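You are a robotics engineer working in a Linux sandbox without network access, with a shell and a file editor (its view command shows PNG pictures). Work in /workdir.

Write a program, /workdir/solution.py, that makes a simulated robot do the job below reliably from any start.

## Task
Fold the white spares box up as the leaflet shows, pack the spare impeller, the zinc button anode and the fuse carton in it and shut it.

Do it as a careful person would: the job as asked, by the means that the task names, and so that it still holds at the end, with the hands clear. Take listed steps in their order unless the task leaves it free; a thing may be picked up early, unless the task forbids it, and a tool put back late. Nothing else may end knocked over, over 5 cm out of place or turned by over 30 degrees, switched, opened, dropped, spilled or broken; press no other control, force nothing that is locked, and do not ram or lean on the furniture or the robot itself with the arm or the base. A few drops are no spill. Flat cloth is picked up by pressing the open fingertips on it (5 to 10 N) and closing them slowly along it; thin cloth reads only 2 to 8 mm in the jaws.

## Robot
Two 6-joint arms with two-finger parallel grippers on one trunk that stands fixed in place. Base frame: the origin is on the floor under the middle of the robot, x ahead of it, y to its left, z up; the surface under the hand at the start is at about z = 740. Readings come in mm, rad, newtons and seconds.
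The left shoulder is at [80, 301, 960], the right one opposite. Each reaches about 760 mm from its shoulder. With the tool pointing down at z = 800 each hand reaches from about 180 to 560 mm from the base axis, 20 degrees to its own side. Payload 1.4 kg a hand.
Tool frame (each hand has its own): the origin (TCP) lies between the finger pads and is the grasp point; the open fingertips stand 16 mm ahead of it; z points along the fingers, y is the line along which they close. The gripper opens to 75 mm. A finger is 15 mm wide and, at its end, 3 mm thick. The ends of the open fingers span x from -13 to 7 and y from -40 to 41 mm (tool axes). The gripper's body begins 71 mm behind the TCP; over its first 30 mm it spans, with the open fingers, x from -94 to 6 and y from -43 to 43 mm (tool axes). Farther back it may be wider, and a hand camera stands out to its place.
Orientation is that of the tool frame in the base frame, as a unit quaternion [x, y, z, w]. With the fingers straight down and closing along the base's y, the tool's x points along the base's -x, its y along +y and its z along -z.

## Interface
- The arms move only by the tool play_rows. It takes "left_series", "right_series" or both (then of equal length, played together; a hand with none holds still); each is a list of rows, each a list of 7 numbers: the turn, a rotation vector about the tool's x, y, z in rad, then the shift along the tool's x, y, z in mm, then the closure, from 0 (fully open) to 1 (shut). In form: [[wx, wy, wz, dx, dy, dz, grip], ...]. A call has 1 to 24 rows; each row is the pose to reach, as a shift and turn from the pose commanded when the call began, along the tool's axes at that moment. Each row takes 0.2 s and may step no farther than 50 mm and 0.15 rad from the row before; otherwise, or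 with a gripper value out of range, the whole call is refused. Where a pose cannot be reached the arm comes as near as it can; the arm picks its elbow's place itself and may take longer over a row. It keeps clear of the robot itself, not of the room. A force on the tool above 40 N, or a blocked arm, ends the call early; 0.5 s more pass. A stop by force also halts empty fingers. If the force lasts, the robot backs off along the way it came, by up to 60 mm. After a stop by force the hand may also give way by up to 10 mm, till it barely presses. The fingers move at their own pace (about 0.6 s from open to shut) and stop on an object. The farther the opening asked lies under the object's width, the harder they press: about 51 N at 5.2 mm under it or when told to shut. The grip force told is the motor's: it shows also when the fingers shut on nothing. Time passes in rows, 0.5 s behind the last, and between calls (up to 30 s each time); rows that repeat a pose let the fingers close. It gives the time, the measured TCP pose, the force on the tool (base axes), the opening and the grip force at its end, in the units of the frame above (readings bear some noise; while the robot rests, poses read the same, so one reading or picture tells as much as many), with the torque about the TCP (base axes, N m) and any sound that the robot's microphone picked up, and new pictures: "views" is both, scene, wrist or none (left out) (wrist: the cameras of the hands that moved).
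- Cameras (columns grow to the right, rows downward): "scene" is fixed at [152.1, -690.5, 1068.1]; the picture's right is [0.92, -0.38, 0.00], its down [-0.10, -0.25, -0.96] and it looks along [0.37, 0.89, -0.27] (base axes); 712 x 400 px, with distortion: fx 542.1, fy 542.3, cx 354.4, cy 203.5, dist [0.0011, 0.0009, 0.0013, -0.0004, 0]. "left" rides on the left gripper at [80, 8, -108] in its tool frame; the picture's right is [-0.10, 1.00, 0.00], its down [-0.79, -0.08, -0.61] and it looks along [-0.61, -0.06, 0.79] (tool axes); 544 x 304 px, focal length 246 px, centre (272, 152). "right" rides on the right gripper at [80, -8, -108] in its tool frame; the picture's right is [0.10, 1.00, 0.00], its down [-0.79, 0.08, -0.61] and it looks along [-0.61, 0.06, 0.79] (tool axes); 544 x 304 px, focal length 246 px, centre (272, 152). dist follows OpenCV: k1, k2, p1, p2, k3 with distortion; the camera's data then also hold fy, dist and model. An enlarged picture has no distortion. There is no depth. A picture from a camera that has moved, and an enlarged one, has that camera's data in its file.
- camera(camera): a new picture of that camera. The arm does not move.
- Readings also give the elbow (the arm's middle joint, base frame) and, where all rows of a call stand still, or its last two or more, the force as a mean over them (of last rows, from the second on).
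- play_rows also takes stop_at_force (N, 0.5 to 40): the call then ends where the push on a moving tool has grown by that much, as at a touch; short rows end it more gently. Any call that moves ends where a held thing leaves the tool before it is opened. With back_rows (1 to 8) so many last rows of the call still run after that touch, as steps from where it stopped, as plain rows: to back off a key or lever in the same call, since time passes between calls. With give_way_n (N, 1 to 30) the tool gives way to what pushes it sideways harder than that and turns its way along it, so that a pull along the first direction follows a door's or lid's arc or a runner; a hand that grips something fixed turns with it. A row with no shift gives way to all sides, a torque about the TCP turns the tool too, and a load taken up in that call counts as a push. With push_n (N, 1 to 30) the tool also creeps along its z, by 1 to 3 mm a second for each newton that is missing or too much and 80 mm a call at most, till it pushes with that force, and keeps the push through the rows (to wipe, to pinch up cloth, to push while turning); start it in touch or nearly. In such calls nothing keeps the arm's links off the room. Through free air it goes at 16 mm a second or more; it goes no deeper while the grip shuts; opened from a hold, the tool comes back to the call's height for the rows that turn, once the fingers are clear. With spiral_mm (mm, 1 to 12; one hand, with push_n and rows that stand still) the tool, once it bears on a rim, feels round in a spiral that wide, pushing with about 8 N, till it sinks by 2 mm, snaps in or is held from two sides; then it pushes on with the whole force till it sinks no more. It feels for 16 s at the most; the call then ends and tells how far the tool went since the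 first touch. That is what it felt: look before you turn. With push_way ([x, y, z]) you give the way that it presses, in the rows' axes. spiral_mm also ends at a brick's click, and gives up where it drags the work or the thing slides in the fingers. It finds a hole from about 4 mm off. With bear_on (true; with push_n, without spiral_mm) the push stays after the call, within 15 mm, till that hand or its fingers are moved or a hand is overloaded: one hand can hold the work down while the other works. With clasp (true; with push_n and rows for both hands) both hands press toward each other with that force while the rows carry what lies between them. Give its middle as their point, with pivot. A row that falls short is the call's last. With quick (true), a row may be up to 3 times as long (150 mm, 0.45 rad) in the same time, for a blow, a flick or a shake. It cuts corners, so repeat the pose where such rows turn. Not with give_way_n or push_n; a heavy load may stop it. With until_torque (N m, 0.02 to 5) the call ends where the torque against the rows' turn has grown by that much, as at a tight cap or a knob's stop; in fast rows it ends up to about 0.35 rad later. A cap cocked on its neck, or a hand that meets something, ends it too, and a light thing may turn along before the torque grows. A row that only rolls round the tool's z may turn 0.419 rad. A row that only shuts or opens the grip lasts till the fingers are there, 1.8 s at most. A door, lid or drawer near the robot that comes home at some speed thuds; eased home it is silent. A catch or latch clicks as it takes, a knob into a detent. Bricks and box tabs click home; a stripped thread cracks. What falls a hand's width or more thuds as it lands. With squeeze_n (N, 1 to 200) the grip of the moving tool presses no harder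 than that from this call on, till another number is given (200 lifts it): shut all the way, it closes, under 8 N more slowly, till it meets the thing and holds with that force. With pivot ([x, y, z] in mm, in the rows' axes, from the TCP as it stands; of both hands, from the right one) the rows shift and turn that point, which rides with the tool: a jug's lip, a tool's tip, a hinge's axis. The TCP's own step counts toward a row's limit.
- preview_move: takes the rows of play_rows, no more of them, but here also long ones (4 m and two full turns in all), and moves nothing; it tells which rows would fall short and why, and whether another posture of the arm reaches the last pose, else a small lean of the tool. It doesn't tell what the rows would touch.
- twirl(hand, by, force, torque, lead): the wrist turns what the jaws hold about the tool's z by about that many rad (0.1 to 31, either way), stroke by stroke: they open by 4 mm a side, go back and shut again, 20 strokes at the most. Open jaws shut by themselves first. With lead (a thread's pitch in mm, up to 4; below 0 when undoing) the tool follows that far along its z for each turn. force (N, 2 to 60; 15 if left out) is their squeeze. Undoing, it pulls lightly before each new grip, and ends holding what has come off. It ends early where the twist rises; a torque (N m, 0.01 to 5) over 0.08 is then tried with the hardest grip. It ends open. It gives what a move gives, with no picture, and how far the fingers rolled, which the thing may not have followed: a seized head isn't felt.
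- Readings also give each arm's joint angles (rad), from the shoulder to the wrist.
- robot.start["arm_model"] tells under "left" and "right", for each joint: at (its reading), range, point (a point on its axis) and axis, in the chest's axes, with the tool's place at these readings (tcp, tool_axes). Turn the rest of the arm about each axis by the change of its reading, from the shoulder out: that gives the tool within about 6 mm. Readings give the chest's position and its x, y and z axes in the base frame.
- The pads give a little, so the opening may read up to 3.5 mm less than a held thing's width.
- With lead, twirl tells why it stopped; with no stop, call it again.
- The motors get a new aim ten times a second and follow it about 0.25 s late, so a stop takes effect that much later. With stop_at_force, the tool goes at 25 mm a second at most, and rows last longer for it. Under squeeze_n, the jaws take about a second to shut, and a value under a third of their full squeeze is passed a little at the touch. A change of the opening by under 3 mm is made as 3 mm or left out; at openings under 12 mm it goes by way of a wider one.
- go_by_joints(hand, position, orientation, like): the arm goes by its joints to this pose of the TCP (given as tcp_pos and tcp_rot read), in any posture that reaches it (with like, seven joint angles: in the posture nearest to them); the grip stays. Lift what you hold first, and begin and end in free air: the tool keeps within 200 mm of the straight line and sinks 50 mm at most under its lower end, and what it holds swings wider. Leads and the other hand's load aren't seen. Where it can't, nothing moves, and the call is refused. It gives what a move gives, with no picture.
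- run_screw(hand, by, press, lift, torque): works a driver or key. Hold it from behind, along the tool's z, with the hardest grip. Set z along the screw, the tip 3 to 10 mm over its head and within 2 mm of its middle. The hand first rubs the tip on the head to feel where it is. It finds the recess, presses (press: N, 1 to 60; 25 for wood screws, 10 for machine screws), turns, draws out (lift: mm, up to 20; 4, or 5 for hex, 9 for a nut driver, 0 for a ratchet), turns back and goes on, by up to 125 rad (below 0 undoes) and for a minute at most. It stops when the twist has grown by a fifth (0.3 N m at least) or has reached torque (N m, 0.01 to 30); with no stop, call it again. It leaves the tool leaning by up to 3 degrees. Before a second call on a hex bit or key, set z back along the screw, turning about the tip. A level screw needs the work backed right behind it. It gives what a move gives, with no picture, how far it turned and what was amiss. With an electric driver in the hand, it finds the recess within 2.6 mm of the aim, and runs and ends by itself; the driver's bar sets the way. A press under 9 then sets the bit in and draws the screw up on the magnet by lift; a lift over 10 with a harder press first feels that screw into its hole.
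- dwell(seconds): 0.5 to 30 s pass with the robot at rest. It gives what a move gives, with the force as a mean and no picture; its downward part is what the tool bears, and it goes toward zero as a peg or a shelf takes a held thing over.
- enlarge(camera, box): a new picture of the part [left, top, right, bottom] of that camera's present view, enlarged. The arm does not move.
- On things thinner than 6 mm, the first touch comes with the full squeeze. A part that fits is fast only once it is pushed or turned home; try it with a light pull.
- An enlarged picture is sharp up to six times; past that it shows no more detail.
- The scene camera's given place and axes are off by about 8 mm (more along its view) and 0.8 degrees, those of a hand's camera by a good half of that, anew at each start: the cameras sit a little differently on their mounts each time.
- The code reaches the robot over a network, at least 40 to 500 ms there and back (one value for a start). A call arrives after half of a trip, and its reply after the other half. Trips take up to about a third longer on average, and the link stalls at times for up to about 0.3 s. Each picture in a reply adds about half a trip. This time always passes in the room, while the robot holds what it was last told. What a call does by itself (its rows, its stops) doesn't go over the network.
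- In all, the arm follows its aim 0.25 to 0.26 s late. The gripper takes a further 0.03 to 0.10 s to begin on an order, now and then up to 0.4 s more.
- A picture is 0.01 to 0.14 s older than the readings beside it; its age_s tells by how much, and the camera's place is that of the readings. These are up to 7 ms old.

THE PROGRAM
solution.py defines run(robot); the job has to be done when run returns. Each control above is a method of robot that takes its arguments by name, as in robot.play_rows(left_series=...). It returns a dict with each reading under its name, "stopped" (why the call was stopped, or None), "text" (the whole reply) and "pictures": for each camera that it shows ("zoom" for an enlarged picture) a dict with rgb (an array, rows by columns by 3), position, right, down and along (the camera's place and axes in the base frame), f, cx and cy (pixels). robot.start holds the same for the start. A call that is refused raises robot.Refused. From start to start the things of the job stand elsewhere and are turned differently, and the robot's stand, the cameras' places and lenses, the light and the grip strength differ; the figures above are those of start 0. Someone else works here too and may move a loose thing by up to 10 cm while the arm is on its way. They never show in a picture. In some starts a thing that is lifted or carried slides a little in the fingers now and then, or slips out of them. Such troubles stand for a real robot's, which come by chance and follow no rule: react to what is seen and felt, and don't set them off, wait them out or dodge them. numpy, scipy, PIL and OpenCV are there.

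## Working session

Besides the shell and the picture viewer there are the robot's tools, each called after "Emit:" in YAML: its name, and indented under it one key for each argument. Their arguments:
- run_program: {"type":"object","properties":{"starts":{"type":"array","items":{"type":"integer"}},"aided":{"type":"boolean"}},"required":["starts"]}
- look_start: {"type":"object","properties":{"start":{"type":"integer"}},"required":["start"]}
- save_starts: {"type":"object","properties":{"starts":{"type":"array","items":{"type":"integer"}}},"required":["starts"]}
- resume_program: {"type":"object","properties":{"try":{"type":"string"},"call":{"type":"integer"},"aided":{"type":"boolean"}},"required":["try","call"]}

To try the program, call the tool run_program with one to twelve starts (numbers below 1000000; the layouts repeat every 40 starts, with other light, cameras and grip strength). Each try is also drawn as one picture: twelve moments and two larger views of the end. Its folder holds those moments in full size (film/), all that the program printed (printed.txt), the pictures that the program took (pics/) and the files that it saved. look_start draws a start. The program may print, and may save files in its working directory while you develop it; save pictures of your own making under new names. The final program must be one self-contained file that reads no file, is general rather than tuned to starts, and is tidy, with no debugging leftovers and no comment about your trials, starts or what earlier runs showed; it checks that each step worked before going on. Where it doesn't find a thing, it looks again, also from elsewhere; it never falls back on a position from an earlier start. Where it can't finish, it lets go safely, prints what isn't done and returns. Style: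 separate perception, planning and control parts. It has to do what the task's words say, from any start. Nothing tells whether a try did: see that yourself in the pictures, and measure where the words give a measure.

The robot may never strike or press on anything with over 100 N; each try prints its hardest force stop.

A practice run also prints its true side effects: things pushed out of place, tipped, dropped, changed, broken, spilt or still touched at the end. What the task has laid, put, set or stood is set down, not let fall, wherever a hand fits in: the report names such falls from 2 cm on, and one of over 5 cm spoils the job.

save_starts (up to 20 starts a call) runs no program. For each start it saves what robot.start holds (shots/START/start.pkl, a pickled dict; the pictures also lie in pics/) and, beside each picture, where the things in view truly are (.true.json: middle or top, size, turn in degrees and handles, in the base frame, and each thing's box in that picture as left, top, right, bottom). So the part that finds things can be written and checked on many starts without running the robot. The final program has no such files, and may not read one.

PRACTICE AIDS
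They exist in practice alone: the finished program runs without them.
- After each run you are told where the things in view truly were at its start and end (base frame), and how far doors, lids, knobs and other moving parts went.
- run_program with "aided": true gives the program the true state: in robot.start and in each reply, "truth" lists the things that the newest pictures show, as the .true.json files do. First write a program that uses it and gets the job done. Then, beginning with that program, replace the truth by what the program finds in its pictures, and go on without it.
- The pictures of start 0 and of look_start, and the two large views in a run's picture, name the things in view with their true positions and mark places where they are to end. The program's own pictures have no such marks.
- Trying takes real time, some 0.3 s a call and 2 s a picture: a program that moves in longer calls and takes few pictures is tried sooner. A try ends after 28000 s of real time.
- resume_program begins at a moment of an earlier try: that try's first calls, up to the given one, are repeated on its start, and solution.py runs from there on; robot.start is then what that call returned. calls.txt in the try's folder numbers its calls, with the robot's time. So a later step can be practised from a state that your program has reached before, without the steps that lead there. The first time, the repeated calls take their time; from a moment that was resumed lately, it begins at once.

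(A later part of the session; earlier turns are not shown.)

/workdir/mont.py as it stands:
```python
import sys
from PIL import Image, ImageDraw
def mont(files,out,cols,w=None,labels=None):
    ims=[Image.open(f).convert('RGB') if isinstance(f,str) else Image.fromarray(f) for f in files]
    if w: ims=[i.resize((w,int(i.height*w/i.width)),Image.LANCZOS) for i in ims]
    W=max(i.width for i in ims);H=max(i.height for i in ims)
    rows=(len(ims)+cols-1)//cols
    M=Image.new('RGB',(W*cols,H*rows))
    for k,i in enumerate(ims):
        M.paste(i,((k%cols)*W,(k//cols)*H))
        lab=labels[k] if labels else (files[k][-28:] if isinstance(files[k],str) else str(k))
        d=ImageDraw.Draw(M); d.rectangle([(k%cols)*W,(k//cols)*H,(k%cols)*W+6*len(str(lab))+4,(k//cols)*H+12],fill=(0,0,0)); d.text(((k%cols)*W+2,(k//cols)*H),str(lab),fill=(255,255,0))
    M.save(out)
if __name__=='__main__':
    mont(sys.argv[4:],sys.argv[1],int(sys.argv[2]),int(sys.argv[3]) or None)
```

Emit:
run_program:
  starts: [43,47,48,49,54,55,61,68,69,41]
  aided: true

```text
start 43: the program ran to its end; ended at 1495 s after 528 calls; force stops 1, the hardest at 40 N; side effects: none; picture: runs/066_start43/film.png
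truly, at the start (base frame, mm): white spares box middle [453.0, 16.0, 741.0], turned 28.0 degrees; spare impeller middle [489.0, 472.0, 751.0], turned -115.0 degrees; white spares box inside top [452.0, 18.0, 743.0], turned 28.0 degrees; zinc button anode middle [648.0, 288.0, 750.0], turned 3.0 degrees; fuse carton middle [576.0, -324.0, 750.0], turned -6.0 degrees; white spares box lid middle [359.0, 194.0, 741.0], turned to 0.0 degrees (shut 90.0, open 0.0); white spares box lid flap middle [316.0, 277.0, 741.0], turned to 0.0 degrees (shut 90.0, open 0.0); white spares box left lid wing middle [258.0, 145.0, 741.0], turned to 0.0 degrees (shut 90.0, open 0.0); white spares box back wall middle [405.0, 108.0, 741.0], turned to -0.0 degrees (shut 90.0, open 0.0); white spares box right lid wing middle [457.0, 250.0, 741.0], turned to 0.0 degrees (shut 90.0, open 0.0); white spares box left back ear middle [296.0, 50.0, 741.0], turned to 0.0 degrees (shut 90.0, open 0.0); white spares box right back ear middle [514.0, 164.0, 741.0], turned to 0.0 degrees (shut 90.0, open 0.0); white spares box left side middle [344.0, -41.0, 741.0], turned to 0.0 degrees (shut 90.0, open 0.0); white spares box right side middle [562.0, 74.0, 741.0], turned to 0.0 degrees (shut 90.0, open 0.0); white spares box front wall middle [501.0, -75.0, 741.0], turned to -0.0 degrees (shut 90.0, open 0.0); white spares box left front ear middle [392.0, -132.0, 741.0], turned to -0.0 degrees (shut 90.0, open 0.0)
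truly, at the end (base frame, mm): white spares box wall top middle [409.0, -200.0, 795.0], turned to 89.0 degrees (shut 90.0, open 0.0); white spares box front wall middle [409.0, -203.0, 768.0], turned to 89.5 degrees (shut 90.0, open 0.0); white spares box inner wall middle [410.0, -196.0, 769.0], turned to 90.2 degrees (shut 90.0, open 0.0)
truly, parts that move: white spares box lid turns from 90 (shut) to 0 (open) degrees: 0 at the start, -3.5 to 94.8 on the way, 94.6 at the end; white spares box lid flap turns from 90 (shut) to 0 (open) degrees: 0 at the start, -15.9 to 123.2 on the way, 85.2 at the end; white spares box left lid wing turns from 90 (shut) to 0 (open) degrees: 0 at the start, 0 to 150.1 on the way, 88.9 at the end; white spares box back wall turns from 90 (shut) to 0 (open) degrees: -0 at the start, -1.1 to 90.5 on the way, 87.7 at the end; white spares box right lid wing turns from 90 (shut) to 0 (open) degrees: 0 at the start, 0 to 149.8 on the way, 88.8 at the end; white spares box left back ear turns from 90 (shut) to 0 (open) degrees: 0 at the start, -28.6 to 145.9 on the way, 89.5 at the end; white spares box right back ear turns from 90 (shut) to 0 (open) degrees: 0 at the start, -26.1 to 146.1 on the way, 89.5 at the end; white spares box left side turns from 90 (shut) to 0 (open) degrees: 0 at the start, 0 to 147 on the way, 89.7 at the end
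A try failed, as the lid does not stay shut
ALL DONE 526

start 47: the program ran to its end; ended at 5 s after 2 calls; force stops 0; side effects: none; picture: runs/066_start47/film.png
truly, at the start (base frame, mm): white spares box middle [331.0, 147.0, 741.0], turned 172.0 degrees; spare impeller middle [236.0, 454.0, 751.0], turned -159.0 degrees; white spares box inside top [330.0, 145.0, 743.0], turned 172.0 degrees; zinc button anode middle [420.0, 381.0, 750.0], turned -71.0 degrees; fuse carton middle [283.0, -278.0, 750.0], turned -17.0 degrees; white spares box back wall middle [316.0, 44.0, 741.0], turned to -0.0 degrees (shut 90.0, open 0.0); white spares box lid middle [303.0, -53.0, 741.0], turned to 0.0 degrees (shut 90.0, open 0.0); white spares box right back ear middle [195.0, 62.0, 741.0], turned to 0.0 degrees (shut 90.0, open 0.0); white spares box right lid wing middle [191.0, -40.0, 741.0], turned to 0.0 degrees (shut 90.0, open 0.0); white spares box right side middle [209.0, 164.0, 741.0], turned to 0.0 degrees (shut 90.0, open 0.0); white spares box left back ear middle [438.0, 28.0, 741.0], turned to 0.0 degrees (shut 90.0, open 0.0); white spares box left lid wing middle [414.0, -71.0, 741.0], turned to 0.0 degrees (shut 90.0, open 0.0); white spares box lid flap middle [290.0, -145.0, 741.0], turned to 0.0 degrees (shut 90.0, open 0.0); white spares box right front ear middle [223.0, 265.0, 741.0], turned to -0.0 degrees (shut 90.0, open 0.0); white spares box wall top middle [349.0, 279.0, 741.0], turned to -0.0 degrees (shut 90.0, open 0.0); white spares box inner wall middle [353.0, 308.0, 741.0], turned to -0.0 degrees (shut 90.0, open 0.0)
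truly, at the end (base frame, mm): white spares box middle [331.0, 147.0, 741.0], turned 172.0 degrees; spare impeller middle [236.0, 454.0, 751.0], turned -159.0 degrees; white spares box inside top [330.0, 145.0, 743.0], turned 172.0 degrees; zinc button anode middle [420.0, 381.0, 750.0], turned -71.0 degrees; white spares box inner wall middle [353.0, 308.0, 741.0], turned to -0.0 degrees (shut 90.0, open 0.0); white spares box right front ear middle [223.0, 265.0, 741.0], turned to -0.0 degrees (shut 90.0, open 0.0); white spares box wall top middle [349.0, 279.0, 741.0], turned to -0.0 degrees (shut 90.0, open 0.0); white spares box front wall middle [345.0, 249.0, 741.0], turned to -0.0 degrees (shut 90.0, open 0.0); white spares box right side middle [209.0, 164.0, 741.0], turned to 0.0 degrees (shut 90.0, open 0.0)
truly, parts that move: white spares box back wall turns from 90 (shut) to 0 (open) degrees: -0 at the start, -0 to -0 on the way, -0 at the end; white spares box lid turns from 90 (shut) to 0 (open) degrees: 0 at the start, 0 to 0 on the way, 0 at the end; white spares box right back ear turns from 90 (shut) to 0 (open) degrees: 0 at the start, 0 to 0 on the way, 0 at the end; white spares box right lid wing turns from 90 (shut) to 0 (open) degrees: 0 at the start, 0 to 0 on the way, 0 at the end; white spares box right side turns from 90 (shut) to 0 (open) degrees: 0 at the start, 0 to 0 on the way, 0 at the end; white spares box left back ear turns from 90 (shut) to 0 (open) degrees: 0 at the start, 0 to 0 on the way, 0 at the end; white spares box left lid wing turns from 90 (shut) to 0 (open) degrees: 0 at the start, 0 to 0 on the way, 0 at the end; white spares box lid flap turns from 90 (shut) to 0 (open) degrees: 0 at the start, 0 to 0 on the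 way, 0 at the end
FAILED look over the table 2 Trouble('the left camera cannot make out the flat box')

start 48: the program ran to its end; ended at 1150 s after 376 calls; force stops 0; side effects: spares box is still touched; spares box inner is still touched; picture: runs/066_start48/film.png
truly, at the start (base frame, mm): white spares box middle [462.0, -68.0, 741.0], turned 49.0 degrees; spare impeller middle [495.0, 400.0, 751.0], turned 98.0 degrees; white spares box inside top [460.0, -67.0, 743.0], turned 49.0 degrees; zinc button anode middle [499.0, 273.0, 750.0], turned -99.0 degrees; fuse carton middle [568.0, -474.0, 750.0], turned 176.0 degrees; white spares box left back ear middle [304.0, -94.0, 741.0], turned to 0.0 degrees (shut 90.0, open 0.0); white spares box left side middle [381.0, -161.0, 741.0], turned to 0.0 degrees (shut 90.0, open 0.0); white spares box left lid wing middle [233.0, -19.0, 741.0], turned to 0.0 degrees (shut 90.0, open 0.0); white spares box lid flap middle [239.0, 125.0, 741.0], turned to 0.0 degrees (shut 90.0, open 0.0); white spares box back wall middle [383.0, -1.0, 741.0], turned to 0.0 degrees (shut 90.0, open 0.0); white spares box right lid wing middle [380.0, 151.0, 741.0], turned to 0.0 degrees (shut 90.0, open 0.0); white spares box lid middle [309.0, 64.0, 741.0], turned to -0.0 degrees (shut 90.0, open 0.0); white spares box left front ear middle [459.0, -228.0, 741.0], turned to -0.0 degrees (shut 90.0, open 0.0); white spares box right back ear middle [465.0, 92.0, 741.0], turned to 0.0 degrees (shut 90.0, open 0.0); white spares box front wall middle [540.0, -136.0, 741.0], turned to -0.0 degrees (shut 90.0, open 0.0); white spares box wall top middle [562.0, -155.0, 741.0], turned to -0.0 degrees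 (shut 90.0, open 0.0)
truly, at the end (base frame, mm): white spares box middle [406.0, -42.0, 741.0], turned 9.0 degrees; spare impeller middle [495.0, 400.0, 751.0], turned 98.0 degrees; white spares box inside top [406.0, -41.0, 743.0], turned 9.0 degrees; zinc button anode middle [521.0, 278.0, 750.0], turned -98.0 degrees; fuse carton middle [568.0, -474.0, 750.0], turned 176.0 degrees; white spares box inner wall middle [421.0, -139.0, 754.0], turned to 45.9 degrees (shut 90.0, open 0.0); white spares box front wall middle [422.0, -144.0, 746.0], turned to 10.5 degrees (shut 90.0, open 0.0); white spares box back wall middle [391.0, 60.0, 741.0], turned to 0.1 degrees (shut 90.0, open 0.0); white spares box wall top middle [426.0, -167.0, 754.0], turned to 127.7 degrees (shut 90.0, open 0.0); white spares box left front ear middle [346.0, -117.0, 770.0], turned to 106.7 degrees (shut 90.0, open 0.0); white spares box right back ear middle [465.0, 42.0, 771.0], turned to 87.0 degrees (shut 90.0, open 0.0); white spares box left back ear middle [326.0, 21.0, 770.0], turned to 87.2 degrees (shut 90.0, open 0.0); white spares box right front ear middle [487.0, -96.0, 771.0], turned to 106.3 degrees (shut 90.0, open 0.0); white spares box right side middle [505.0, -27.0, 768.0], turned to 83.9 degrees (shut 90.0, open 0.0); white spares box left side middle [309.0, -57.0, 768.0], turned to 84.8 degrees (shut 90.0, open 0.0); white spares box lid middle [376.0, 156.0, 742.0], turned to -0.1 degrees (shut 90.0, open 0.0)
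truly, parts that move: white spares box left back ear turns from 90 (shut) to 0 (open) degrees: 0 at the start, -31.1 to 146.5 on the way, 87.2 at the end; white spares box left side turns from 90 (shut) to 0 (open) degrees: 0 at the start, 0 to 147.6 on the way, 84.8 at the end; white spares box left lid wing turns from 90 (shut) to 0 (open) degrees: 0 at the start, 0 to 0.4 on the way, 0.2 at the end; white spares box lid flap turns from 90 (shut) to 0 (open) degrees: 0 at the start, 0 to 0.1 on the way, 0.1 at the end; white spares box back wall turns from 90 (shut) to 0 (open) degrees: 0 at the start, -1 to 1.6 on the way, 0.1 at the end; white spares box right lid wing turns from 90 (shut) to 0 (open) degrees: 0 at the start, 0 to 0.4 on the way, 0.2 at the end; white spares box lid turns from 90 (shut) to 0 (open) degrees: -0 at the start, -0.2 to 0.1 on the way, -0.1 at the end; white spares box left front ear turns from 90 (shut) to 0 (open) degrees: -0 at the start, -32.2 to 145.9 on the way, 106.7 at the end
A try failed, as stopped in row 8 (left hand): the arm was blocked (hand on something outside); the commanded pose is now the measured one
A try failed, as the right jaws read 0.0 mm where they should hold card
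A try failed, as the right jaws read 0.0 mm where they should hold card
FAILED lock the inner wall 376 Trouble('all tries have failed')

start 49: the program ran to its end; ended at 1379 s after 498 calls; force stops 2, the hardest at 40 N; side effects: none; picture: runs/066_start49/film.png
truly, at the start (base frame, mm): white spares box middle [391.0, 144.0, 741.0], turned 19.0 degrees; spare impeller middle [457.0, 510.0, 751.0], turned 47.0 degrees; white spares box inside top [390.0, 146.0, 743.0], turned 19.0 degrees; zinc button anode middle [359.0, 543.0, 750.0], turned -155.0 degrees; fuse carton middle [440.0, -245.0, 750.0], turned 153.0 degrees; white spares box left front ear middle [309.0, 7.0, 741.0], turned to -0.0 degrees (shut 90.0, open 0.0); white spares box left side middle [275.0, 103.0, 741.0], turned to 0.0 degrees (shut 90.0, open 0.0); white spares box front wall middle [425.0, 47.0, 741.0], turned to -0.0 degrees (shut 90.0, open 0.0); white spares box lid flap middle [293.0, 422.0, 741.0], turned to 0.0 degrees (shut 90.0, open 0.0); white spares box wall top middle [435.0, 18.0, 741.0], turned to -0.0 degrees (shut 90.0, open 0.0); white spares box inner wall middle [445.0, -9.0, 741.0], turned to -0.0 degrees (shut 90.0, open 0.0); white spares box lid middle [324.0, 334.0, 741.0], turned to 0.0 degrees (shut 90.0, open 0.0); white spares box left lid wing middle [217.0, 300.0, 741.0], turned to 0.0 degrees (shut 90.0, open 0.0); white spares box left back ear middle [241.0, 200.0, 741.0], turned to 0.0 degrees (shut 90.0, open 0.0); white spares box right lid wing middle [429.0, 374.0, 741.0], turned to 0.0 degrees (shut 90.0, open 0.0); white spares box back wall middle [357.0, 241.0, 741.0], turned to -0.0 degrees (shut 90.0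, open 0.0)
truly, at the end (base frame, mm): white spares box middle [444.0, -135.0, 741.0], turned 0.0 degrees; white spares box wall top middle [443.0, -208.0, 795.0], turned to 88.3 degrees (shut 90.0, open 0.0)
truly, parts that move: white spares box left front ear turns from 90 (shut) to 0 (open) degrees: -0 at the start, -27.5 to 145.8 on the way, 89.6 at the end; white spares box left side turns from 90 (shut) to 0 (open) degrees: 0 at the start, 0 to 145.8 on the way, 89.7 at the end; white spares box front wall turns from 90 (shut) to 0 (open) degrees: -0 at the start, -0.1 to 90.5 on the way, 89.5 at the end; white spares box lid flap turns from 90 (shut) to 0 (open) degrees: 0 at the start, -17.8 to 122 on the way, 85.2 at the end; white spares box wall top turns from 90 (shut) to 0 (open) degrees: -0 at the start, -0 to 98.1 on the way, 88.3 at the end; white spares box inner wall turns from 90 (shut) to 0 (open) degrees: -0 at the start, -0.1 to 110.4 on the way, 90.9 at the end; white spares box lid turns from 90 (shut) to 0 (open) degrees: 0 at the start, -3.9 to 94.5 on the way, 94.5 at the end; white spares box left lid wing turns from 90 (shut) to 0 (open) degrees: 0 at the start, 0 to 149.5 on the way, 88.9 at the end
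ALL DONE 496

start 54: the program ran to its end; ended at 1954 s after 654 calls; force stops 0; side effects: none; picture: runs/066_start54/film.png
truly, at the start (base frame, mm): white spares box middle [296.0, 214.0, 741.0], turned 172.0 degrees; spare impeller middle [250.0, 466.0, 751.0], turned -64.0 degrees; white spares box inside top [296.0, 213.0, 743.0], turned 172.0 degrees; zinc button anode middle [430.0, 540.0, 750.0], turned 163.0 degrees; fuse carton middle [349.0, -258.0, 750.0], turned -70.0 degrees; white spares box lid middle [267.0, 15.0, 741.0], turned to 0.0 degrees (shut 90.0, open 0.0); white spares box right front ear middle [190.0, 334.0, 741.0], turned to -0.0 degrees (shut 90.0, open 0.0); white spares box lid flap middle [253.0, -77.0, 741.0], turned to 0.0 degrees (shut 90.0, open 0.0); white spares box wall top middle [316.0, 346.0, 741.0], turned to -0.0 degrees (shut 90.0, open 0.0); white spares box inner wall middle [320.0, 375.0, 741.0], turned to -0.0 degrees (shut 90.0, open 0.0); white spares box front wall middle [311.0, 317.0, 741.0], turned to -0.0 degrees (shut 90.0, open 0.0); white spares box left lid wing middle [378.0, -4.0, 741.0], turned to 0.0 degrees (shut 90.0, open 0.0); white spares box back wall middle [281.0, 112.0, 741.0], turned to -0.0 degrees (shut 90.0, open 0.0); white spares box right lid wing middle [156.0, 28.0, 741.0], turned to 0.0 degrees (shut 90.0, open 0.0); white spares box right side middle [175.0, 232.0, 741.0], turned to 0.0 degrees (shut 90.0, open 0.0); white spares box left back ear middle [403.0, 95.0, 741.0], turned to 0.0 degrees (shut 90.0, open 0.0)
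truly, at the end (base frame, mm): white spares box middle [406.0, 165.0, 741.0], turned -172.0 degrees; spare impeller middle [357.0, 193.0, 754.0], turned 153.0 degrees; white spares box inside top [406.0, 163.0, 743.0], turned -172.0 degrees; zinc button anode middle [443.0, 205.0, 753.0], turned 44.0 degrees; fuse carton middle [404.0, 132.0, 753.0], turned 10.0 degrees; white spares box wall top middle [396.0, 238.0, 795.0], turned to 89.0 degrees (shut 90.0, open 0.0); white spares box front wall middle [396.0, 241.0, 768.0], turned to 89.5 degrees (shut 90.0, open 0.0); white spares box inner wall middle [397.0, 234.0, 769.0], turned to 90.2 degrees (shut 90.0, open 0.0); white spares box right side middle [310.0, 152.0, 768.0], turned to 89.3 degrees (shut 90.0, open 0.0); white spares box right lid wing middle [324.0, 82.0, 850.0], turned to 88.8 degrees (shut 90.0, open 0.0); white spares box left side middle [502.0, 178.0, 768.0], turned to 89.2 degrees (shut 90.0, open 0.0); white spares box lid flap middle [414.0, 106.0, 938.0], turned to 25.0 degrees (shut 90.0, open 0.0); white spares box lid middle [418.0, 74.0, 852.0], turned to 53.4 degrees (shut 90.0, open 0.0); white spares box right back ear middle [349.0, 82.0, 768.0], turned to 86.7 degrees (shut 90.0, open 0.0); white spares box left lid wing middle [507.0, 106.0, 850.0], turned to 88.7 degrees (shut 90.0, open 0.0); white spares box back wall middle [418.0, 73.0, 762.0], turned to 51.2 degrees (shut 90.0, open 0.0)
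truly, parts that move: white spares box lid turns from 90 (shut) to 0 (open) degrees: 0 at the start, -0.3 to 88.2 on the way, 53.4 at the end; white spares box right front ear turns from 90 (shut) to 0 (open) degrees: -0 at the start, -40.6 to 145.7 on the way, 89.6 at the end; white spares box lid flap turns from 90 (shut) to 0 (open) degrees: 0 at the start, -16.5 to 123 on the way, 25 at the end; white spares box wall top turns from 90 (shut) to 0 (open) degrees: -0 at the start, -0 to 98.2 on the way, 89 at the end; white spares box inner wall turns from 90 (shut) to 0 (open) degrees: -0 at the start, -0.1 to 110.4 on the way, 90.2 at the end; white spares box front wall turns from 90 (shut) to 0 (open) degrees: -0 at the start, -0.1 to 90.5 on the way, 89.5 at the end; white spares box left lid wing turns from 90 (shut) to 0 (open) degrees: 0 at the start, 0 to 149.8 on the way, 88.7 at the end; white spares box back wall turns from 90 (shut) to 0 (open) degrees: -0 at the start, -0.7 to 90.5 on the way, 51.2 at the end
A try failed, as the lid does not stay shut
A try failed, as the lid does not stay shut
A try failed, as the lid does not stay shut
FAILED shut the box 654 Trouble('all tries have failed')

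start 55: the program ran to its end; ended at 2060 s after 663 calls; force stops 1, the hardest at 40 N; side effects: none; picture: runs/066_start55/film.png
truly, at the start (base frame, mm): white spares box middle [313.0, 9.0, 741.0], turned -2.0 degrees; spare impeller middle [251.0, 411.0, 751.0], turned 81.0 degrees; white spares box inside top [313.0, 11.0, 743.0], turned -2.0 degrees; zinc button anode middle [447.0, 291.0, 750.0], turned 150.0 degrees; fuse carton middle [347.0, -368.0, 750.0], turned 78.0 degrees; white spares box lid flap middle [324.0, 304.0, 741.0], turned to 0.0 degrees (shut 90.0, open 0.0); white spares box lid middle [321.0, 210.0, 741.0], turned to 0.0 degrees (shut 90.0, open 0.0); white spares box front wall middle [309.0, -94.0, 741.0], turned to -0.0 degrees (shut 90.0, open 0.0); white spares box wall top middle [308.0, -124.0, 741.0], turned to -0.0 degrees (shut 90.0, open 0.0); white spares box right lid wing middle [433.0, 209.0, 741.0], turned to 0.0 degrees (shut 90.0, open 0.0); white spares box left front ear middle [186.0, -88.0, 741.0], turned to -0.0 degrees (shut 90.0, open 0.0); white spares box inner wall middle [307.0, -153.0, 741.0], turned to -0.0 degrees (shut 90.0, open 0.0); white spares box left side middle [190.0, 14.0, 741.0], turned to 0.0 degrees (shut 90.0, open 0.0); white spares box left lid wing middle [209.0, 218.0, 741.0], turned to 0.0 degrees (shut 90.0, open 0.0); white spares box back wall middle [317.0, 112.0, 741.0], turned to -0.0 degrees (shut 90.0, open 0.0); white spares box right front ear middle [432.0, -98.0, 741.0], turned to -0.0 degrees (shut 90.0, open 0.0)
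truly, at the end (base frame, mm): white spares box middle [424.0, -80.0, 741.0], turned -10.0 degrees; white spares box left lid wing middle [345.0, -39.0, 784.0], turned to 109.0 degrees (shut 90.0, open 0.0); white spares box left side middle [329.0, -63.0, 768.0], turned to 88.9 degrees (shut 90.0, open 0.0); white spares box left back ear middle [341.0, -20.0, 768.0], turned to 172.0 degrees (shut 90.0, open 0.0); white spares box lid middle [430.0, -47.0, 802.0], turned to 108.8 degrees (shut 90.0, open 0.0); white spares box lid flap middle [416.0, -128.0, 798.0], turned to 68.2 degrees (shut 90.0, open 0.0); white spares box wall top middle [412.0, -152.0, 795.0], turned to 87.9 degrees (shut 90.0, open 0.0); white spares box inner wall middle [412.0, -149.0, 769.0], turned to 91.3 degrees (shut 90.0, open 0.0); white spares box front wall middle [411.0, -156.0, 768.0], turned to 89.4 degrees (shut 90.0, open 0.0); white spares box back wall middle [440.0, 9.0, 764.0], turned to 59.3 degrees (shut 90.0, open 0.0); white spares box right side middle [520.0, -97.0, 768.0], turned to 88.9 degrees (shut 90.0, open 0.0); box leaflet middle [678.0, -46.0, 873.0], turned -84.0 degrees
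truly, parts that move: white spares box lid flap turns from 90 (shut) to 0 (open) degrees: 0 at the start, -15.1 to 121.6 on the way, 68.2 at the end; white spares box lid turns from 90 (shut) to 0 (open) degrees: 0 at the start, -0.3 to 126.3 on the way, 108.8 at the end; white spares box front wall turns from 90 (shut) to 0 (open) degrees: -0 at the start, -0.1 to 90.5 on the way, 89.4 at the end; white spares box wall top turns from 90 (shut) to 0 (open) degrees: -0 at the start, -0 to 98.2 on the way, 87.9 at the end; white spares box right lid wing turns from 90 (shut) to 0 (open) degrees: 0 at the start, 0 to 149.3 on the way, 109 at the end; white spares box left front ear turns from 90 (shut) to 0 (open) degrees: -0 at the start, -29.6 to 145.9 on the way, 89.6 at the end; white spares box inner wall turns from 90 (shut) to 0 (open) degrees: -0 at the start, -0.1 to 108.8 on the way, 91.3 at the end; white spares box left side turns from 90 (shut) to 0 (open) degrees: 0 at the start, 0 to 146.9 on the way, 88.9 at the end
A try failed, as the impeller had to be moved first
A try failed, as the lid does not stay shut
A try failed, as the lid does not stay shut
A try failed, as the lid does not stay shut
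FAILED shut the box 663 Trouble('all tries have failed')

start 61: the program ran to its end; ended at 1601 s after 562 calls; force stops 0; side effects: none; picture: runs/066_start61/film.png
truly, at the start (base frame, mm): white spares box middle [504.0, 66.0, 741.0], turned 32.0 degrees; spare impeller middle [639.0, 418.0, 751.0], turned -24.0 degrees; white spares box inside top [503.0, 68.0, 743.0], turned 32.0 degrees; zinc button anode middle [415.0, 491.0, 750.0], turned -110.0 degrees; fuse carton middle [616.0, -345.0, 750.0], turned 159.0 degrees; white spares box left side middle [400.0, 0.0, 741.0], turned to 0.0 degrees (shut 90.0, open 0.0); white spares box left front ear middle [455.0, -86.0, 741.0], turned to -0.0 degrees (shut 90.0, open 0.0); white spares box left back ear middle [345.0, 87.0, 741.0], turned to 0.0 degrees (shut 90.0, open 0.0); white spares box front wall middle [559.0, -21.0, 741.0], turned to -0.0 degrees (shut 90.0, open 0.0); white spares box wall top middle [575.0, -46.0, 741.0], turned to -0.0 degrees (shut 90.0, open 0.0); white spares box left lid wing middle [300.0, 179.0, 741.0], turned to 0.0 degrees (shut 90.0, open 0.0); white spares box back wall middle [449.0, 154.0, 741.0], turned to -0.0 degrees (shut 90.0, open 0.0); white spares box inner wall middle [591.0, -71.0, 741.0], turned to -0.0 degrees (shut 90.0, open 0.0); white spares box lid flap middle [347.0, 315.0, 741.0], turned to 0.0 degrees (shut 90.0, open 0.0); white spares box lid middle [396.0, 236.0, 741.0], turned to -0.0 degrees (shut 90.0, open 0.0); white spares box right side middle [608.0, 132.0, 741.0], turned to -0.0 degrees (shut 90.0, open 0.0)
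truly, at the end (base frame, mm): white spares box middle [438.0, -97.0, 741.0], turned -7.0 degrees
truly, parts that move: white spares box left side turns from 90 (shut) to 0 (open) degrees: 0 at the start, -2.4 to 146.9 on the way, 89.7 at the end; white spares box left front ear turns from 90 (shut) to 0 (open) degrees: -0 at the start, -29.5 to 145.8 on the way, 89.6 at the end; white spares box left back ear turns from 90 (shut) to 0 (open) degrees: 0 at the start, -27.9 to 144.9 on the way, 89.5 at the end; white spares box front wall turns from 90 (shut) to 0 (open) degrees: -0 at the start, -0.1 to 90.5 on the way, 89.5 at the end; white spares box wall top turns from 90 (shut) to 0 (open) degrees: -0 at the start, -0 to 97.9 on the way, 89.1 at the end; white spares box left lid wing turns from 90 (shut) to 0 (open) degrees: 0 at the start, 0 to 149.8 on the way, 88.8 at the end; white spares box back wall turns from 90 (shut) to 0 (open) degrees: -0 at the start, -0.9 to 90.5 on the way, 87.6 at the end; white spares box inner wall turns from 90 (shut) to 0 (open) degrees: -0 at the start, -0 to 107.7 on the way, 90.2 at the end
A try failed, as stopped in row 21 (right hand): the arm was blocked (hand on something outside); the commanded pose is now the measured one
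ALL DONE 560

start 68: the program ran to its end; ended at 324 s after 155 calls; force stops 0; side effects: none; picture: runs/066_start68/film.png
truly, at the start (base frame, mm): white spares box middle [290.0, 12.0, 741.0], turned -158.0 degrees; spare impeller middle [341.0, 291.0, 751.0], turned -137.0 degrees; white spares box inside top [291.0, 10.0, 743.0], turned -158.0 degrees; zinc button anode middle [251.0, 301.0, 750.0], turned 129.0 degrees; fuse carton middle [307.0, -373.0, 750.0], turned 71.0 degrees; white spares box back wall middle [329.0, -84.0, 741.0], turned to -0.0 degrees (shut 90.0, open 0.0); white spares box left front ear middle [365.0, 153.0, 741.0], turned to -0.0 degrees (shut 90.0, open 0.0); white spares box right back ear middle [215.0, -130.0, 741.0], turned to 0.0 degrees (shut 90.0, open 0.0); white spares box right side middle [176.0, -35.0, 741.0], turned to 0.0 degrees (shut 90.0, open 0.0); white spares box inner wall middle [229.0, 162.0, 741.0], turned to -0.0 degrees (shut 90.0, open 0.0); white spares box wall top middle [240.0, 135.0, 741.0], turned to -0.0 degrees (shut 90.0, open 0.0); white spares box front wall middle [251.0, 107.0, 741.0], turned to -0.0 degrees (shut 90.0, open 0.0); white spares box lid middle [367.0, -174.0, 741.0], turned to 0.0 degrees (shut 90.0, open 0.0); white spares box right lid wing middle [264.0, -220.0, 741.0], turned to 0.0 degrees (shut 90.0, open 0.0); white spares box left side middle [404.0, 59.0, 741.0], turned to 0.0 degrees (shut 90.0, open 0.0); white spares box left back ear middle [443.0, -36.0, 741.0], turned to 0.0 degrees (shut 90.0, open 0.0)
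truly, at the end (base frame, mm): white spares box middle [290.0, 12.0, 741.0], turned -158.0 degrees; spare impeller middle [330.0, 434.0, 751.0], turned -108.0 degrees; zinc button anode middle [251.0, 301.0, 750.0], turned 129.0 degrees; fuse carton middle [311.0, -499.0, 750.0], turned 141.0 degrees; white spares box inner wall middle [229.0, 162.0, 741.0], turned to -0.0 degrees (shut 90.0, open 0.0); white spares box wall top middle [240.0, 135.0, 741.0], turned to -0.0 degrees (shut 90.0, open 0.0); white spares box front wall middle [251.0, 107.0, 741.0], turned to -0.0 degrees (shut 90.0, open 0.0); white spares box left front ear middle [365.0, 153.0, 741.0], turned to -0.0 degrees (shut 90.0, open 0.0); white spares box left side middle [404.0, 59.0, 741.0], turned to 0.0 degrees (shut 90.0, open 0.0); white spares box right side middle [176.0, -35.0, 741.0], turned to 0.0 degrees (shut 90.0, open 0.0); white spares box right lid wing middle [264.0, -220.0, 741.0], turned to 0.0 degrees (shut 90.0, open 0.0); white spares box back wall middle [329.0, -84.0, 741.0], turned to -0.0 degrees (shut 90.0, open 0.0); white spares box left back ear middle [443.0, -36.0, 741.0], turned to 0.0 degrees (shut 90.0, open 0.0); white spares box lid flap middle [402.0, -261.0, 741.0], turned to 0.0 degrees (shut 90.0, open 0.0); white spares box right back ear middle [215.0, -130.0, 741.0], turned to 0.0 degrees (shut 90.0, open 0.0)
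truly, parts that move: white spares box back wall turns from 90 (shut) to 0 (open) degrees: -0 at the start, -0 to -0 on the way, -0 at the end; white spares box left front ear turns from 90 (shut) to 0 (open) degrees: -0 at the start, -0 to -0 on the way, -0 at the end; white spares box right back ear turns from 90 (shut) to 0 (open) degrees: 0 at the start, 0 to 0 on the way, 0 at the end; white spares box right side turns from 90 (shut) to 0 (open) degrees: 0 at the start, 0 to 0 on the way, 0 at the end; white spares box inner wall turns from 90 (shut) to 0 (open) degrees: -0 at the start, -0 to -0 on the way, -0 at the end; white spares box wall top turns from 90 (shut) to 0 (open) degrees: -0 at the start, -0 to -0 on the way, -0 at the end; white spares box front wall turns from 90 (shut) to 0 (open) degrees: -0 at the start, -0 to -0 on the way, -0 at the end; white spares box lid turns from 90 (shut) to 0 (open) degrees: 0 at the start, 0 to 0 on the way, 0 at the end
A try failed, as the anode does not show clearly
A try failed, as the anode does not show clearly
A try failed, as the left arm cannot get there
FAILED lay the flat box within reach 155 Trouble('all tries have failed')

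start 69: the program ran to its end; ended at 157 s after 79 calls; force stops 0; side effects: none; picture: runs/066_start69/film.png
truly, at the start (base frame, mm): white spares box middle [294.0, -216.0, 741.0], turned -55.0 degrees; spare impeller middle [310.0, 36.0, 751.0], turned -51.0 degrees; white spares box inside top [295.0, -215.0, 743.0], turned -55.0 degrees; zinc button anode middle [572.0, -14.0, 750.0], turned -95.0 degrees; white spares box right front ear middle [281.0, -376.0, 741.0], turned to -0.0 degrees (shut 90.0, open 0.0); white spares box left back ear middle [307.0, -56.0, 741.0], turned to 0.0 degrees (shut 90.0, open 0.0); white spares box front wall middle [210.0, -275.0, 741.0], turned to -0.0 degrees (shut 90.0, open 0.0); white spares box left side middle [223.0, -115.0, 741.0], turned to 0.0 degrees (shut 90.0, open 0.0); white spares box wall top middle [185.0, -293.0, 741.0], turned to -0.0 degrees (shut 90.0, open 0.0); white spares box right side middle [365.0, -317.0, 741.0], turned to 0.0 degrees (shut 90.0, open 0.0); white spares box inner wall middle [161.0, -310.0, 741.0], turned to -0.0 degrees (shut 90.0, open 0.0); white spares box left lid wing middle [396.0, -6.0, 741.0], turned to 0.0 degrees (shut 90.0, open 0.0); white spares box back wall middle [378.0, -156.0, 741.0], turned to -0.0 degrees (shut 90.0, open 0.0); white spares box lid middle [458.0, -100.0, 741.0], turned to 0.0 degrees (shut 90.0, open 0.0); white spares box left front ear middle [139.0, -174.0, 741.0], turned to -0.0 degrees (shut 90.0, open 0.0); white spares box right back ear middle [449.0, -257.0, 741.0], turned to 0.0 degrees (shut 90.0, open 0.0)
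truly, at the end (base frame, mm): white spares box middle [294.0, -216.0, 741.0], turned -55.0 degrees; spare impeller middle [310.0, 36.0, 751.0], turned -51.0 degrees; white spares box inside top [295.0, -215.0, 743.0], turned -55.0 degrees; zinc button anode middle [572.0, -14.0, 750.0], turned -95.0 degrees; white spares box right front ear middle [281.0, -376.0, 741.0], turned to -0.0 degrees (shut 90.0, open 0.0); white spares box right side middle [365.0, -317.0, 741.0], turned to 0.0 degrees (shut 90.0, open 0.0); box leaflet middle [636.0, -326.0, 873.0], turned -114.0 degrees; white spares box right back ear middle [449.0, -257.0, 741.0], turned to 0.0 degrees (shut 90.0, open 0.0); white spares box front wall middle [210.0, -275.0, 741.0], turned to -0.0 degrees (shut 90.0, open 0.0); white spares box wall top middle [185.0, -293.0, 741.0], turned to -0.0 degrees (shut 90.0, open 0.0); white spares box inner wall middle [161.0, -310.0, 741.0], turned to -0.0 degrees (shut 90.0, open 0.0); fine line tape middle [262.0, -856.0, 749.0], turned -135.0 degrees; white spares box right lid wing middle [526.0, -190.0, 741.0], turned to 0.0 degrees (shut 90.0, open 0.0); white spares box left lid wing middle [396.0, -6.0, 741.0], turned to 0.0 degrees (shut 90.0, open 0.0); white spares box back wall middle [378.0, -156.0, 741.0], turned to -0.0 degrees (shut 90.0, open 0.0)
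truly, parts that move: white spares box right front ear turns from 90 (shut) to 0 (open) degrees: -0 at the start, -0 to -0 on the way, -0 at the end; white spares box left back ear turns from 90 (shut) to 0 (open) degrees: 0 at the start, 0 to 0 on the way, 0 at the end; white spares box front wall turns from 90 (shut) to 0 (open) degrees: -0 at the start, -0 to -0 on the way, -0 at the end; white spares box left side turns from 90 (shut) to 0 (open) degrees: 0 at the start, 0 to 0 on the way, 0 at the end; white spares box wall top turns from 90 (shut) to 0 (open) degrees: -0 at the start, -0 to -0 on the way, -0 at the end; white spares box right side turns from 90 (shut) to 0 (open) degrees: 0 at the start, 0 to 0 on the way, 0 at the end; white spares box inner wall turns from 90 (shut) to 0 (open) degrees: -0 at the start, -0 to -0 on the way, -0 at the end; white spares box left lid wing turns from 90 (shut) to 0 (open) degrees: 0 at the start, 0 to 0 on the way, 0 at the end
FAILED look over the table 79 Trouble('the carton is not to be found')

start 41: the program ran to its end; ended at 5 s after 2 calls; force stops 0; side effects: none; picture: runs/066_start41/film.png
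truly, at the start (base frame, mm): white spares box middle [437.0, 131.0, 741.0], turned 159.0 degrees; spare impeller middle [671.0, 283.0, 751.0], turned 45.0 degrees; white spares box inside top [436.0, 129.0, 743.0], turned 159.0 degrees; zinc button anode middle [447.0, 436.0, 750.0], turned 92.0 degrees; fuse carton middle [308.0, -288.0, 750.0], turned -90.0 degrees; white spares box right lid wing middle [260.0, -21.0, 741.0], turned to 0.0 degrees (shut 90.0, open 0.0); white spares box right front ear middle [358.0, 270.0, 741.0], turned to -0.0 degrees (shut 90.0, open 0.0); white spares box right back ear middle [286.0, 78.0, 741.0], turned to 0.0 degrees (shut 90.0, open 0.0); white spares box lid middle [366.0, -57.0, 741.0], turned to 0.0 degrees (shut 90.0, open 0.0); white spares box right side middle [322.0, 174.0, 741.0], turned to 0.0 degrees (shut 90.0, open 0.0); white spares box back wall middle [401.0, 34.0, 741.0], turned to -0.0 degrees (shut 90.0, open 0.0); white spares box lid flap middle [333.0, -145.0, 741.0], turned to 0.0 degrees (shut 90.0, open 0.0); white spares box front wall middle [473.0, 228.0, 741.0], turned to -0.0 degrees (shut 90.0, open 0.0); white spares box wall top middle [484.0, 256.0, 741.0], turned to -0.0 degrees (shut 90.0, open 0.0); white spares box left lid wing middle [470.0, -100.0, 741.0], turned to 0.0 degrees (shut 90.0, open 0.0); white spares box inner wall middle [494.0, 283.0, 741.0], turned to -0.0 degrees (shut 90.0, open 0.0)
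truly, at the end (base frame, mm): white spares box middle [437.0, 131.0, 741.0], turned 159.0 degrees; spare impeller middle [671.0, 283.0, 751.0], turned 45.0 degrees; white spares box inside top [436.0, 129.0, 743.0], turned 159.0 degrees; zinc button anode middle [447.0, 436.0, 750.0], turned 92.0 degrees; white spares box right front ear middle [358.0, 270.0, 741.0], turned to -0.0 degrees (shut 90.0, open 0.0); white spares box right side middle [322.0, 174.0, 741.0], turned to 0.0 degrees (shut 90.0, open 0.0)
truly, parts that move: white spares box right lid wing turns from 90 (shut) to 0 (open) degrees: 0 at the start, 0 to 0 on the way, 0 at the end; white spares box right front ear turns from 90 (shut) to 0 (open) degrees: -0 at the start, -0 to -0 on the way, -0 at the end; white spares box right back ear turns from 90 (shut) to 0 (open) degrees: 0 at the start, 0 to 0 on the way, 0 at the end; white spares box lid turns from 90 (shut) to 0 (open) degrees: 0 at the start, 0 to 0 on the way, 0 at the end; white spares box right side turns from 90 (shut) to 0 (open) degrees: 0 at the start, 0 to 0 on the way, 0 at the end; white spares box back wall turns from 90 (shut) to 0 (open) degrees: -0 at the start, -0 to -0 on the way, -0 at the end; white spares box lid flap turns from 90 (shut) to 0 (open) degrees: 0 at the start, 0 to 0 on the way, 0 at the end; white spares box front wall turns from 90 (shut) to 0 (open) degrees: -0 at the start, -0 to -0 on the way, -0 at the end
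FAILED look over the table 2 Trouble('the left camera cannot make out the flat box')
```

```bash
cd /workdir; cat src/d_see.py; ls runs/066_start47/pics runs/066_start41/pics; python3 mont.py tmp.png 2 712 runs/066_start47/pics/*2_scene.png runs/066_start41/pics/*2_scene.png
```

```text
# =============================================================================
# Perception
# =============================================================================

SEEN_TIPS = np.array([[6.0, -39.2, 15.0], [6.0, 39.2, 15.0]])


class Picture:
    """A picture and the pose of its camera (x right, y down, z along the view)."""

    def __init__(self, data, camera):
        self.camera, self.rgb = camera, np.ascontiguousarray(data["rgb"][..., :3])
        rot = Rotation.from_matrix(np.column_stack([data["right"], data["down"], data["along"]]))
        self.pose = pose(rot.as_matrix(), data["position"])
        self.focal = np.array([data["f"], data.get("fy", data["f"])], float)
        self.centre = np.array([data["cx"], data["cy"]], float)
        self.dist = np.array(data.get("dist", np.zeros(5)), float)
        self.size = np.array(self.rgb.shape[1::-1])
        self.joints = self.classes = None
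        # Masks: where the robot is, and where for any reason the table cannot show.
        self.hidden = self.blind = np.zeros(self.rgb.shape[:2], np.uint8)

    def project(self, points, camera=None):
        """Pixels and depths of points."""
        camera = self.pose if camera is None else camera
        d = (np.asarray(points, float) - camera[:3, 3]) @ camera[:3, :3]
        u = d[..., :2] / np.maximum(d[..., 2:], 1.0)
        if self.dist.any():
            k1, k2, p1, p2 = self.dist[:4]
            x, y = u[..., 0], u[..., 1]
            r = np.minimum(x * x + y * y, 2.0)
            k = 1 + k1 * r + k2 * r * r
            u = np.stack([x * k + 2 * p1 * x * y + p2 * (r + 2 * x * x),
                          y * k + p1 * (r + 2 * y * y) + 2 * p2 * x * y], -1)
        return u * self.focal + self.centre, d[..., 2]

    def shows(self, points, border=3):
        u, depth = self.project(points)
        return (depth > 20) & (u > border).all(-1) & (u < self.size - 1 - border).all(-1)

    def outline(self, points):
        """The outline in the picture of the convex body with these points, as far as it is before the camera."""
        u, depth = self.project(points)
        u = np.clip(u[depth > 15], -3000, 3000)
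        return cv2.convexHull(u.astype(np.int32)) if len(u) > 2 else None

    def covered(self, hulls, grow):
        """The pixels in and near these bodies."""
        mask = np.zeros_like(self.hidden)
        for outline in map(self.outline, hulls):
            if outline is not None:
                cv2.fillConvexPoly(mask, outline, 1)
        return cv2.dilate(mask, np.ones((2 * grow + 1,) * 2, np.uint8))

    def clear(self, points):
        """Which of the points are in the picture and not behind the robot."""
        return self.shows(points) & (sample(self.hidden, self.project(points)[0]) == 0)

    def on_level(self, pixels, z):
        """The points at height z that these pixels show."""
        u = (np.asarray(pixels, float) - self.centre) / self.focal
        rays = np.concatenate([u, np.ones_like(u[..., :1])], -1) @ self.pose[:3, :3].T
        return self.pose[:3, 3] + rays * (z - self.pose[2, 3]) / rays[..., 2:]


def sample(image, pixels):
    pixels = np.asarray(pixels, np.float32)
    flat = pixels.reshape(-1, pixels.shape[-2], 2)
    out = cv2.remap(image, flat[..., 0], flat[..., 1], cv2.INTER_LINEAR, borderMode=cv2.BORDER_REPLICATE)
    return out.reshape(pixels.shape[:-1] + image.shape[2:])


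def brownness(rgb):
    g = cv2.GaussianBlur(rgb, (0, 0), 1).astype(np.float32)
    return (g[..., 0] - g[..., 2]) / (g.sum(-1) + 30)


def whiteness(rgb):
    g = rgb.astype(np.float32)
    return 1.5 * g[..., 2] - 0.5 * g[..., 0]


def image_normals(picture, points, tangents, outward, camera=None):
    u = picture.project(points, camera)[0]
    t = picture.project(points + tangents, camera)[0] - u
    n = np.column_stack([t[:, 1], -t[:, 0]]) / (np.linalg.norm(t, axis=1)[:, None] + 1e-9)
    return u, n * np.sign(((picture.project(points + outward, camera)[0] - u) * n).sum(1))[:, None]


def peak(profiles, steps):
    """Place and height of each profile's highest point."""
    k = profiles[:, 1:-1].argmax(1) + 1
    a, b, c = (profiles[np.arange(len(k)), k + i] for i in (-1, 0, 1))
    return steps[k] + (steps[1] - steps[0]) * np.clip(0.5 * (a - c) / np.minimum(a - 2 * b + c, -1e-3), -1, 1), b


def locate_camera(picture, place, reach=25):
    """Fit the camera's pose to the rim of the flat blank: (pose, information, points that fit) or None."""
    points, normals = carry(place, BLANK_RIM[0]), BLANK_RIM[1] @ place[:3, :3].T
    white, brown = whiteness(picture.rgb), brownness(picture.rgb)
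    prior = np.diag(0.3 / np.array([25.0] * 3 + [0.1] * 3) ** 2)
    camera = picture.pose
    for radius in [r for r in (40, 25, 14, 8, 4, 3, 2) if r <= reach]:
        u, n = image_normals(picture, points, np.cross(normals, Z), normals, camera)
        steps = np.arange(-radius - 2, radius + 2.01, 0.5)
        levels = sample(white, u[:, None] + steps[:, None] * n[:, None])
        offset, drop = peak(levels[:, :-4] - levels[:, 4:], steps[2:-2])
        edge = u + offset[:, None] * n
        good = ((drop > 25) & (sample(brown, edge + 5 * n) > 0.06) & (picture.project(points, camera)[1] > 30)
                & (edge > 3).all(1) & (edge < picture.size - 4).all(1))
        if good.sum() < 30:
            return None
        for _ in range(4):
            def misfit(x):
                return ((picture.project(points[good], camera @ nudge(x))[0] - edge[good]) * n[good]).sum(1)
            r = misfit(np.zeros(6))
            J = np.column_stack([(misfit(1e-4 * e) - r) / 1e-4 for e in np.eye(6)])
            weight = 1 / (1 + (r / max(0.4, radius / 6)) ** 2)
            D = inverse(picture.pose) @ camera
            H = J.T @ (J * weight[:, None]) + prior
            camera = camera @ nudge(-np.linalg.solve(H, J.T @ (weight * r) + prior @ np.r_[D[:3, 3], spin_of(D[:3, :3])]))
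    fitting = int((np.abs(r) < 1).sum())
    return (camera, H, fitting) if fitting >= max(60, 0.8 * len(r)) else None


def blank_guesses(picture, count=4):
    """Likely places of the flat blank, best first, from the picture's colours on the table."""
    cell, low = 6.0, np.array([-150.0, -900.0])
    grid = np.stack(np.meshgrid(np.arange(220), np.arange(300), indexing="ij"), -1) * cell + low
    points = np.concatenate([grid, np.full(grid.shape[:2] + (1,), TABLE + CARD)], -1)
    u = picture.project(points)[0]
    brown, level = sample(brownness(picture.rgb), u), sample(picture.rgb.min(-1), u)
    seen = picture.shows(points)
    bench = seen & (brown > 0.08)
    white = seen & (brown < 0.05) & (level > (1.25 * np.median(level[bench]) if bench.any() else 90))
    offsets = np.stack(np.meshgrid(*[np.arange(-58, 59)] * 2, indexing="ij"), -1) * cell
    body = on_blank(offsets).astype(np.float32)
    ring = on_blank(offsets, 22).astype(np.float32) - body
    on_body = white - 3.0 * bench.astype(np.float32)
    on_ring = 2.5 * bench - 2.5 * white.astype(np.float32)
    found = []
    for yaw in range(0, 360, 5):
        M = cv2.getRotationMatrix2D((58, 58), yaw, 1)
        score = sum(cv2.filter2D(image.astype(np.float32), -1, cv2.warpAffine(kernel, M, (117, 117)),
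                                 borderType=cv2.BORDER_CONSTANT) for image, kernel in ((on_body, body), (on_ring, ring)))
        i = np.unravel_index(score.argmax(), score.shape)
        found.append((float(score[i]), *grid[i], yaw))
    guesses = []
    for _, x, y, yaw in sorted(found, reverse=True):
        if all(abs(wrap(yaw - yaw_of(g))) > 12 for g in guesses):
            guesses.append(on_table(x, y, yaw))
    return guesses[:count]


def find_blank(picture, guesses=None):
    """The blank's place and the camera's corrected pose, or None."""
    best = None
    for guess in blank_guesses(picture) if guesses is None else guesses:
        fit = locate_camera(picture, guess, 14)
        if fit and (best is None or fit[2] > best[1][2]):
            best = guess, fit
    if best is None:
        return None
    guess, (camera, _, _) = best

    def moved(x):
        return shifted(about(guess[:3, 3], spin([0, 0, x[2]])), [x[0], x[1], 0])

    def misfit(x):
        D = inverse(picture.pose) @ moved(x) @ camera
        return np.r_[D[:3, 3] / 8.0, spin_of(D[:3, :3]) / 0.009]

    M = moved(least_squares(misfit, np.zeros(3)).x)
    return (M @ guess, M @ camera) if gap(M @ camera, picture.pose)[1] < 10 else None


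def sight_blank(picture, place, reach):
    """The camera's pose in the blank's frame, and the information on it; or None."""
    fit = locate_camera(picture, place, reach)
    if fit is None and reach > 20:
        found = find_blank(picture)
        if found and abs(wrap(yaw_of(found[0]) - yaw_of(place))) < 20:
            nearer = copy.copy(picture)
            place, nearer.pose = found
            fit = locate_camera(nearer, place, 8)
    return fit and (inverse(place) @ fit[0], fit[1])


def find_fingertips(pictures, mount):
    """The pixels of the two open fingertips, which stay dark while the background changes."""
    brightest = np.max([p.rgb.max(-1) for p in pictures], 0).astype(np.float32)
    tips = []
    for u in pictures[0].project(SEEN_TIPS, mount)[0]:
        corner = u.astype(int) - (26, 24)
        patch = cv2.resize(brightest[corner[1]:corner[1] + 52, corner[0]:corner[0] + 52], None, fx=4, fy=4,
                           interpolation=cv2.INTER_CUBIC)
        dark = patch < 0.5 * (np.percentile(patch, 3) + np.percentile(patch, 80))
        labels = cv2.connectedComponents(dark.astype(np.uint8))[1]
        if not labels[-1].any():
            return None
        rows, columns = np.nonzero(labels == np.bincount(labels[-1])[1:].argmax() + 1)
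        if rows.min() == 0:
            return None
        end = rows < rows.min() + 10
        tips.append(corner + (np.array([columns[end].mean(), rows[end].mean()]) + 0.5) / 4 - 0.5)
    return pictures[0], np.array(tips)


runs/066_start41/pics:
000_left.json
000_left.png
000_right.json
000_right.png
000_scene.json
000_scene.png
002_scene.json
002_scene.png

runs/066_start47/pics:
000_left.json
000_left.png
000_right.json
000_right.png
000_scene.json
000_scene.png
003_scene.json
003_scene.pngTraceback (most recent call last):
  File "/workdir/mont.py", line 15, in <module>
    mont(sys.argv[4:],sys.argv[1],int(sys.argv[2]),int(sys.argv[3]) or None)
    ~~~~^^^^^^^^^^^^^^^^^^^^^^^^^^^^^^^^^^^^^^^^^^^^^^^^^^^^^^^^^^^^^^^^^^^^
  File "/workdir/mont.py", line 4, in mont
    ims=[Image.open(f).convert('RGB') if isinstance(f,str) else Image.fromarray(f) for f in files]
         ~~~~~~~~~~^^^
    fp = builtins.open(filename, "rb")
FileNotFoundError: [Errno 2] No such file or directory: 'runs/066_start47/pics/*2_scene.png'
```

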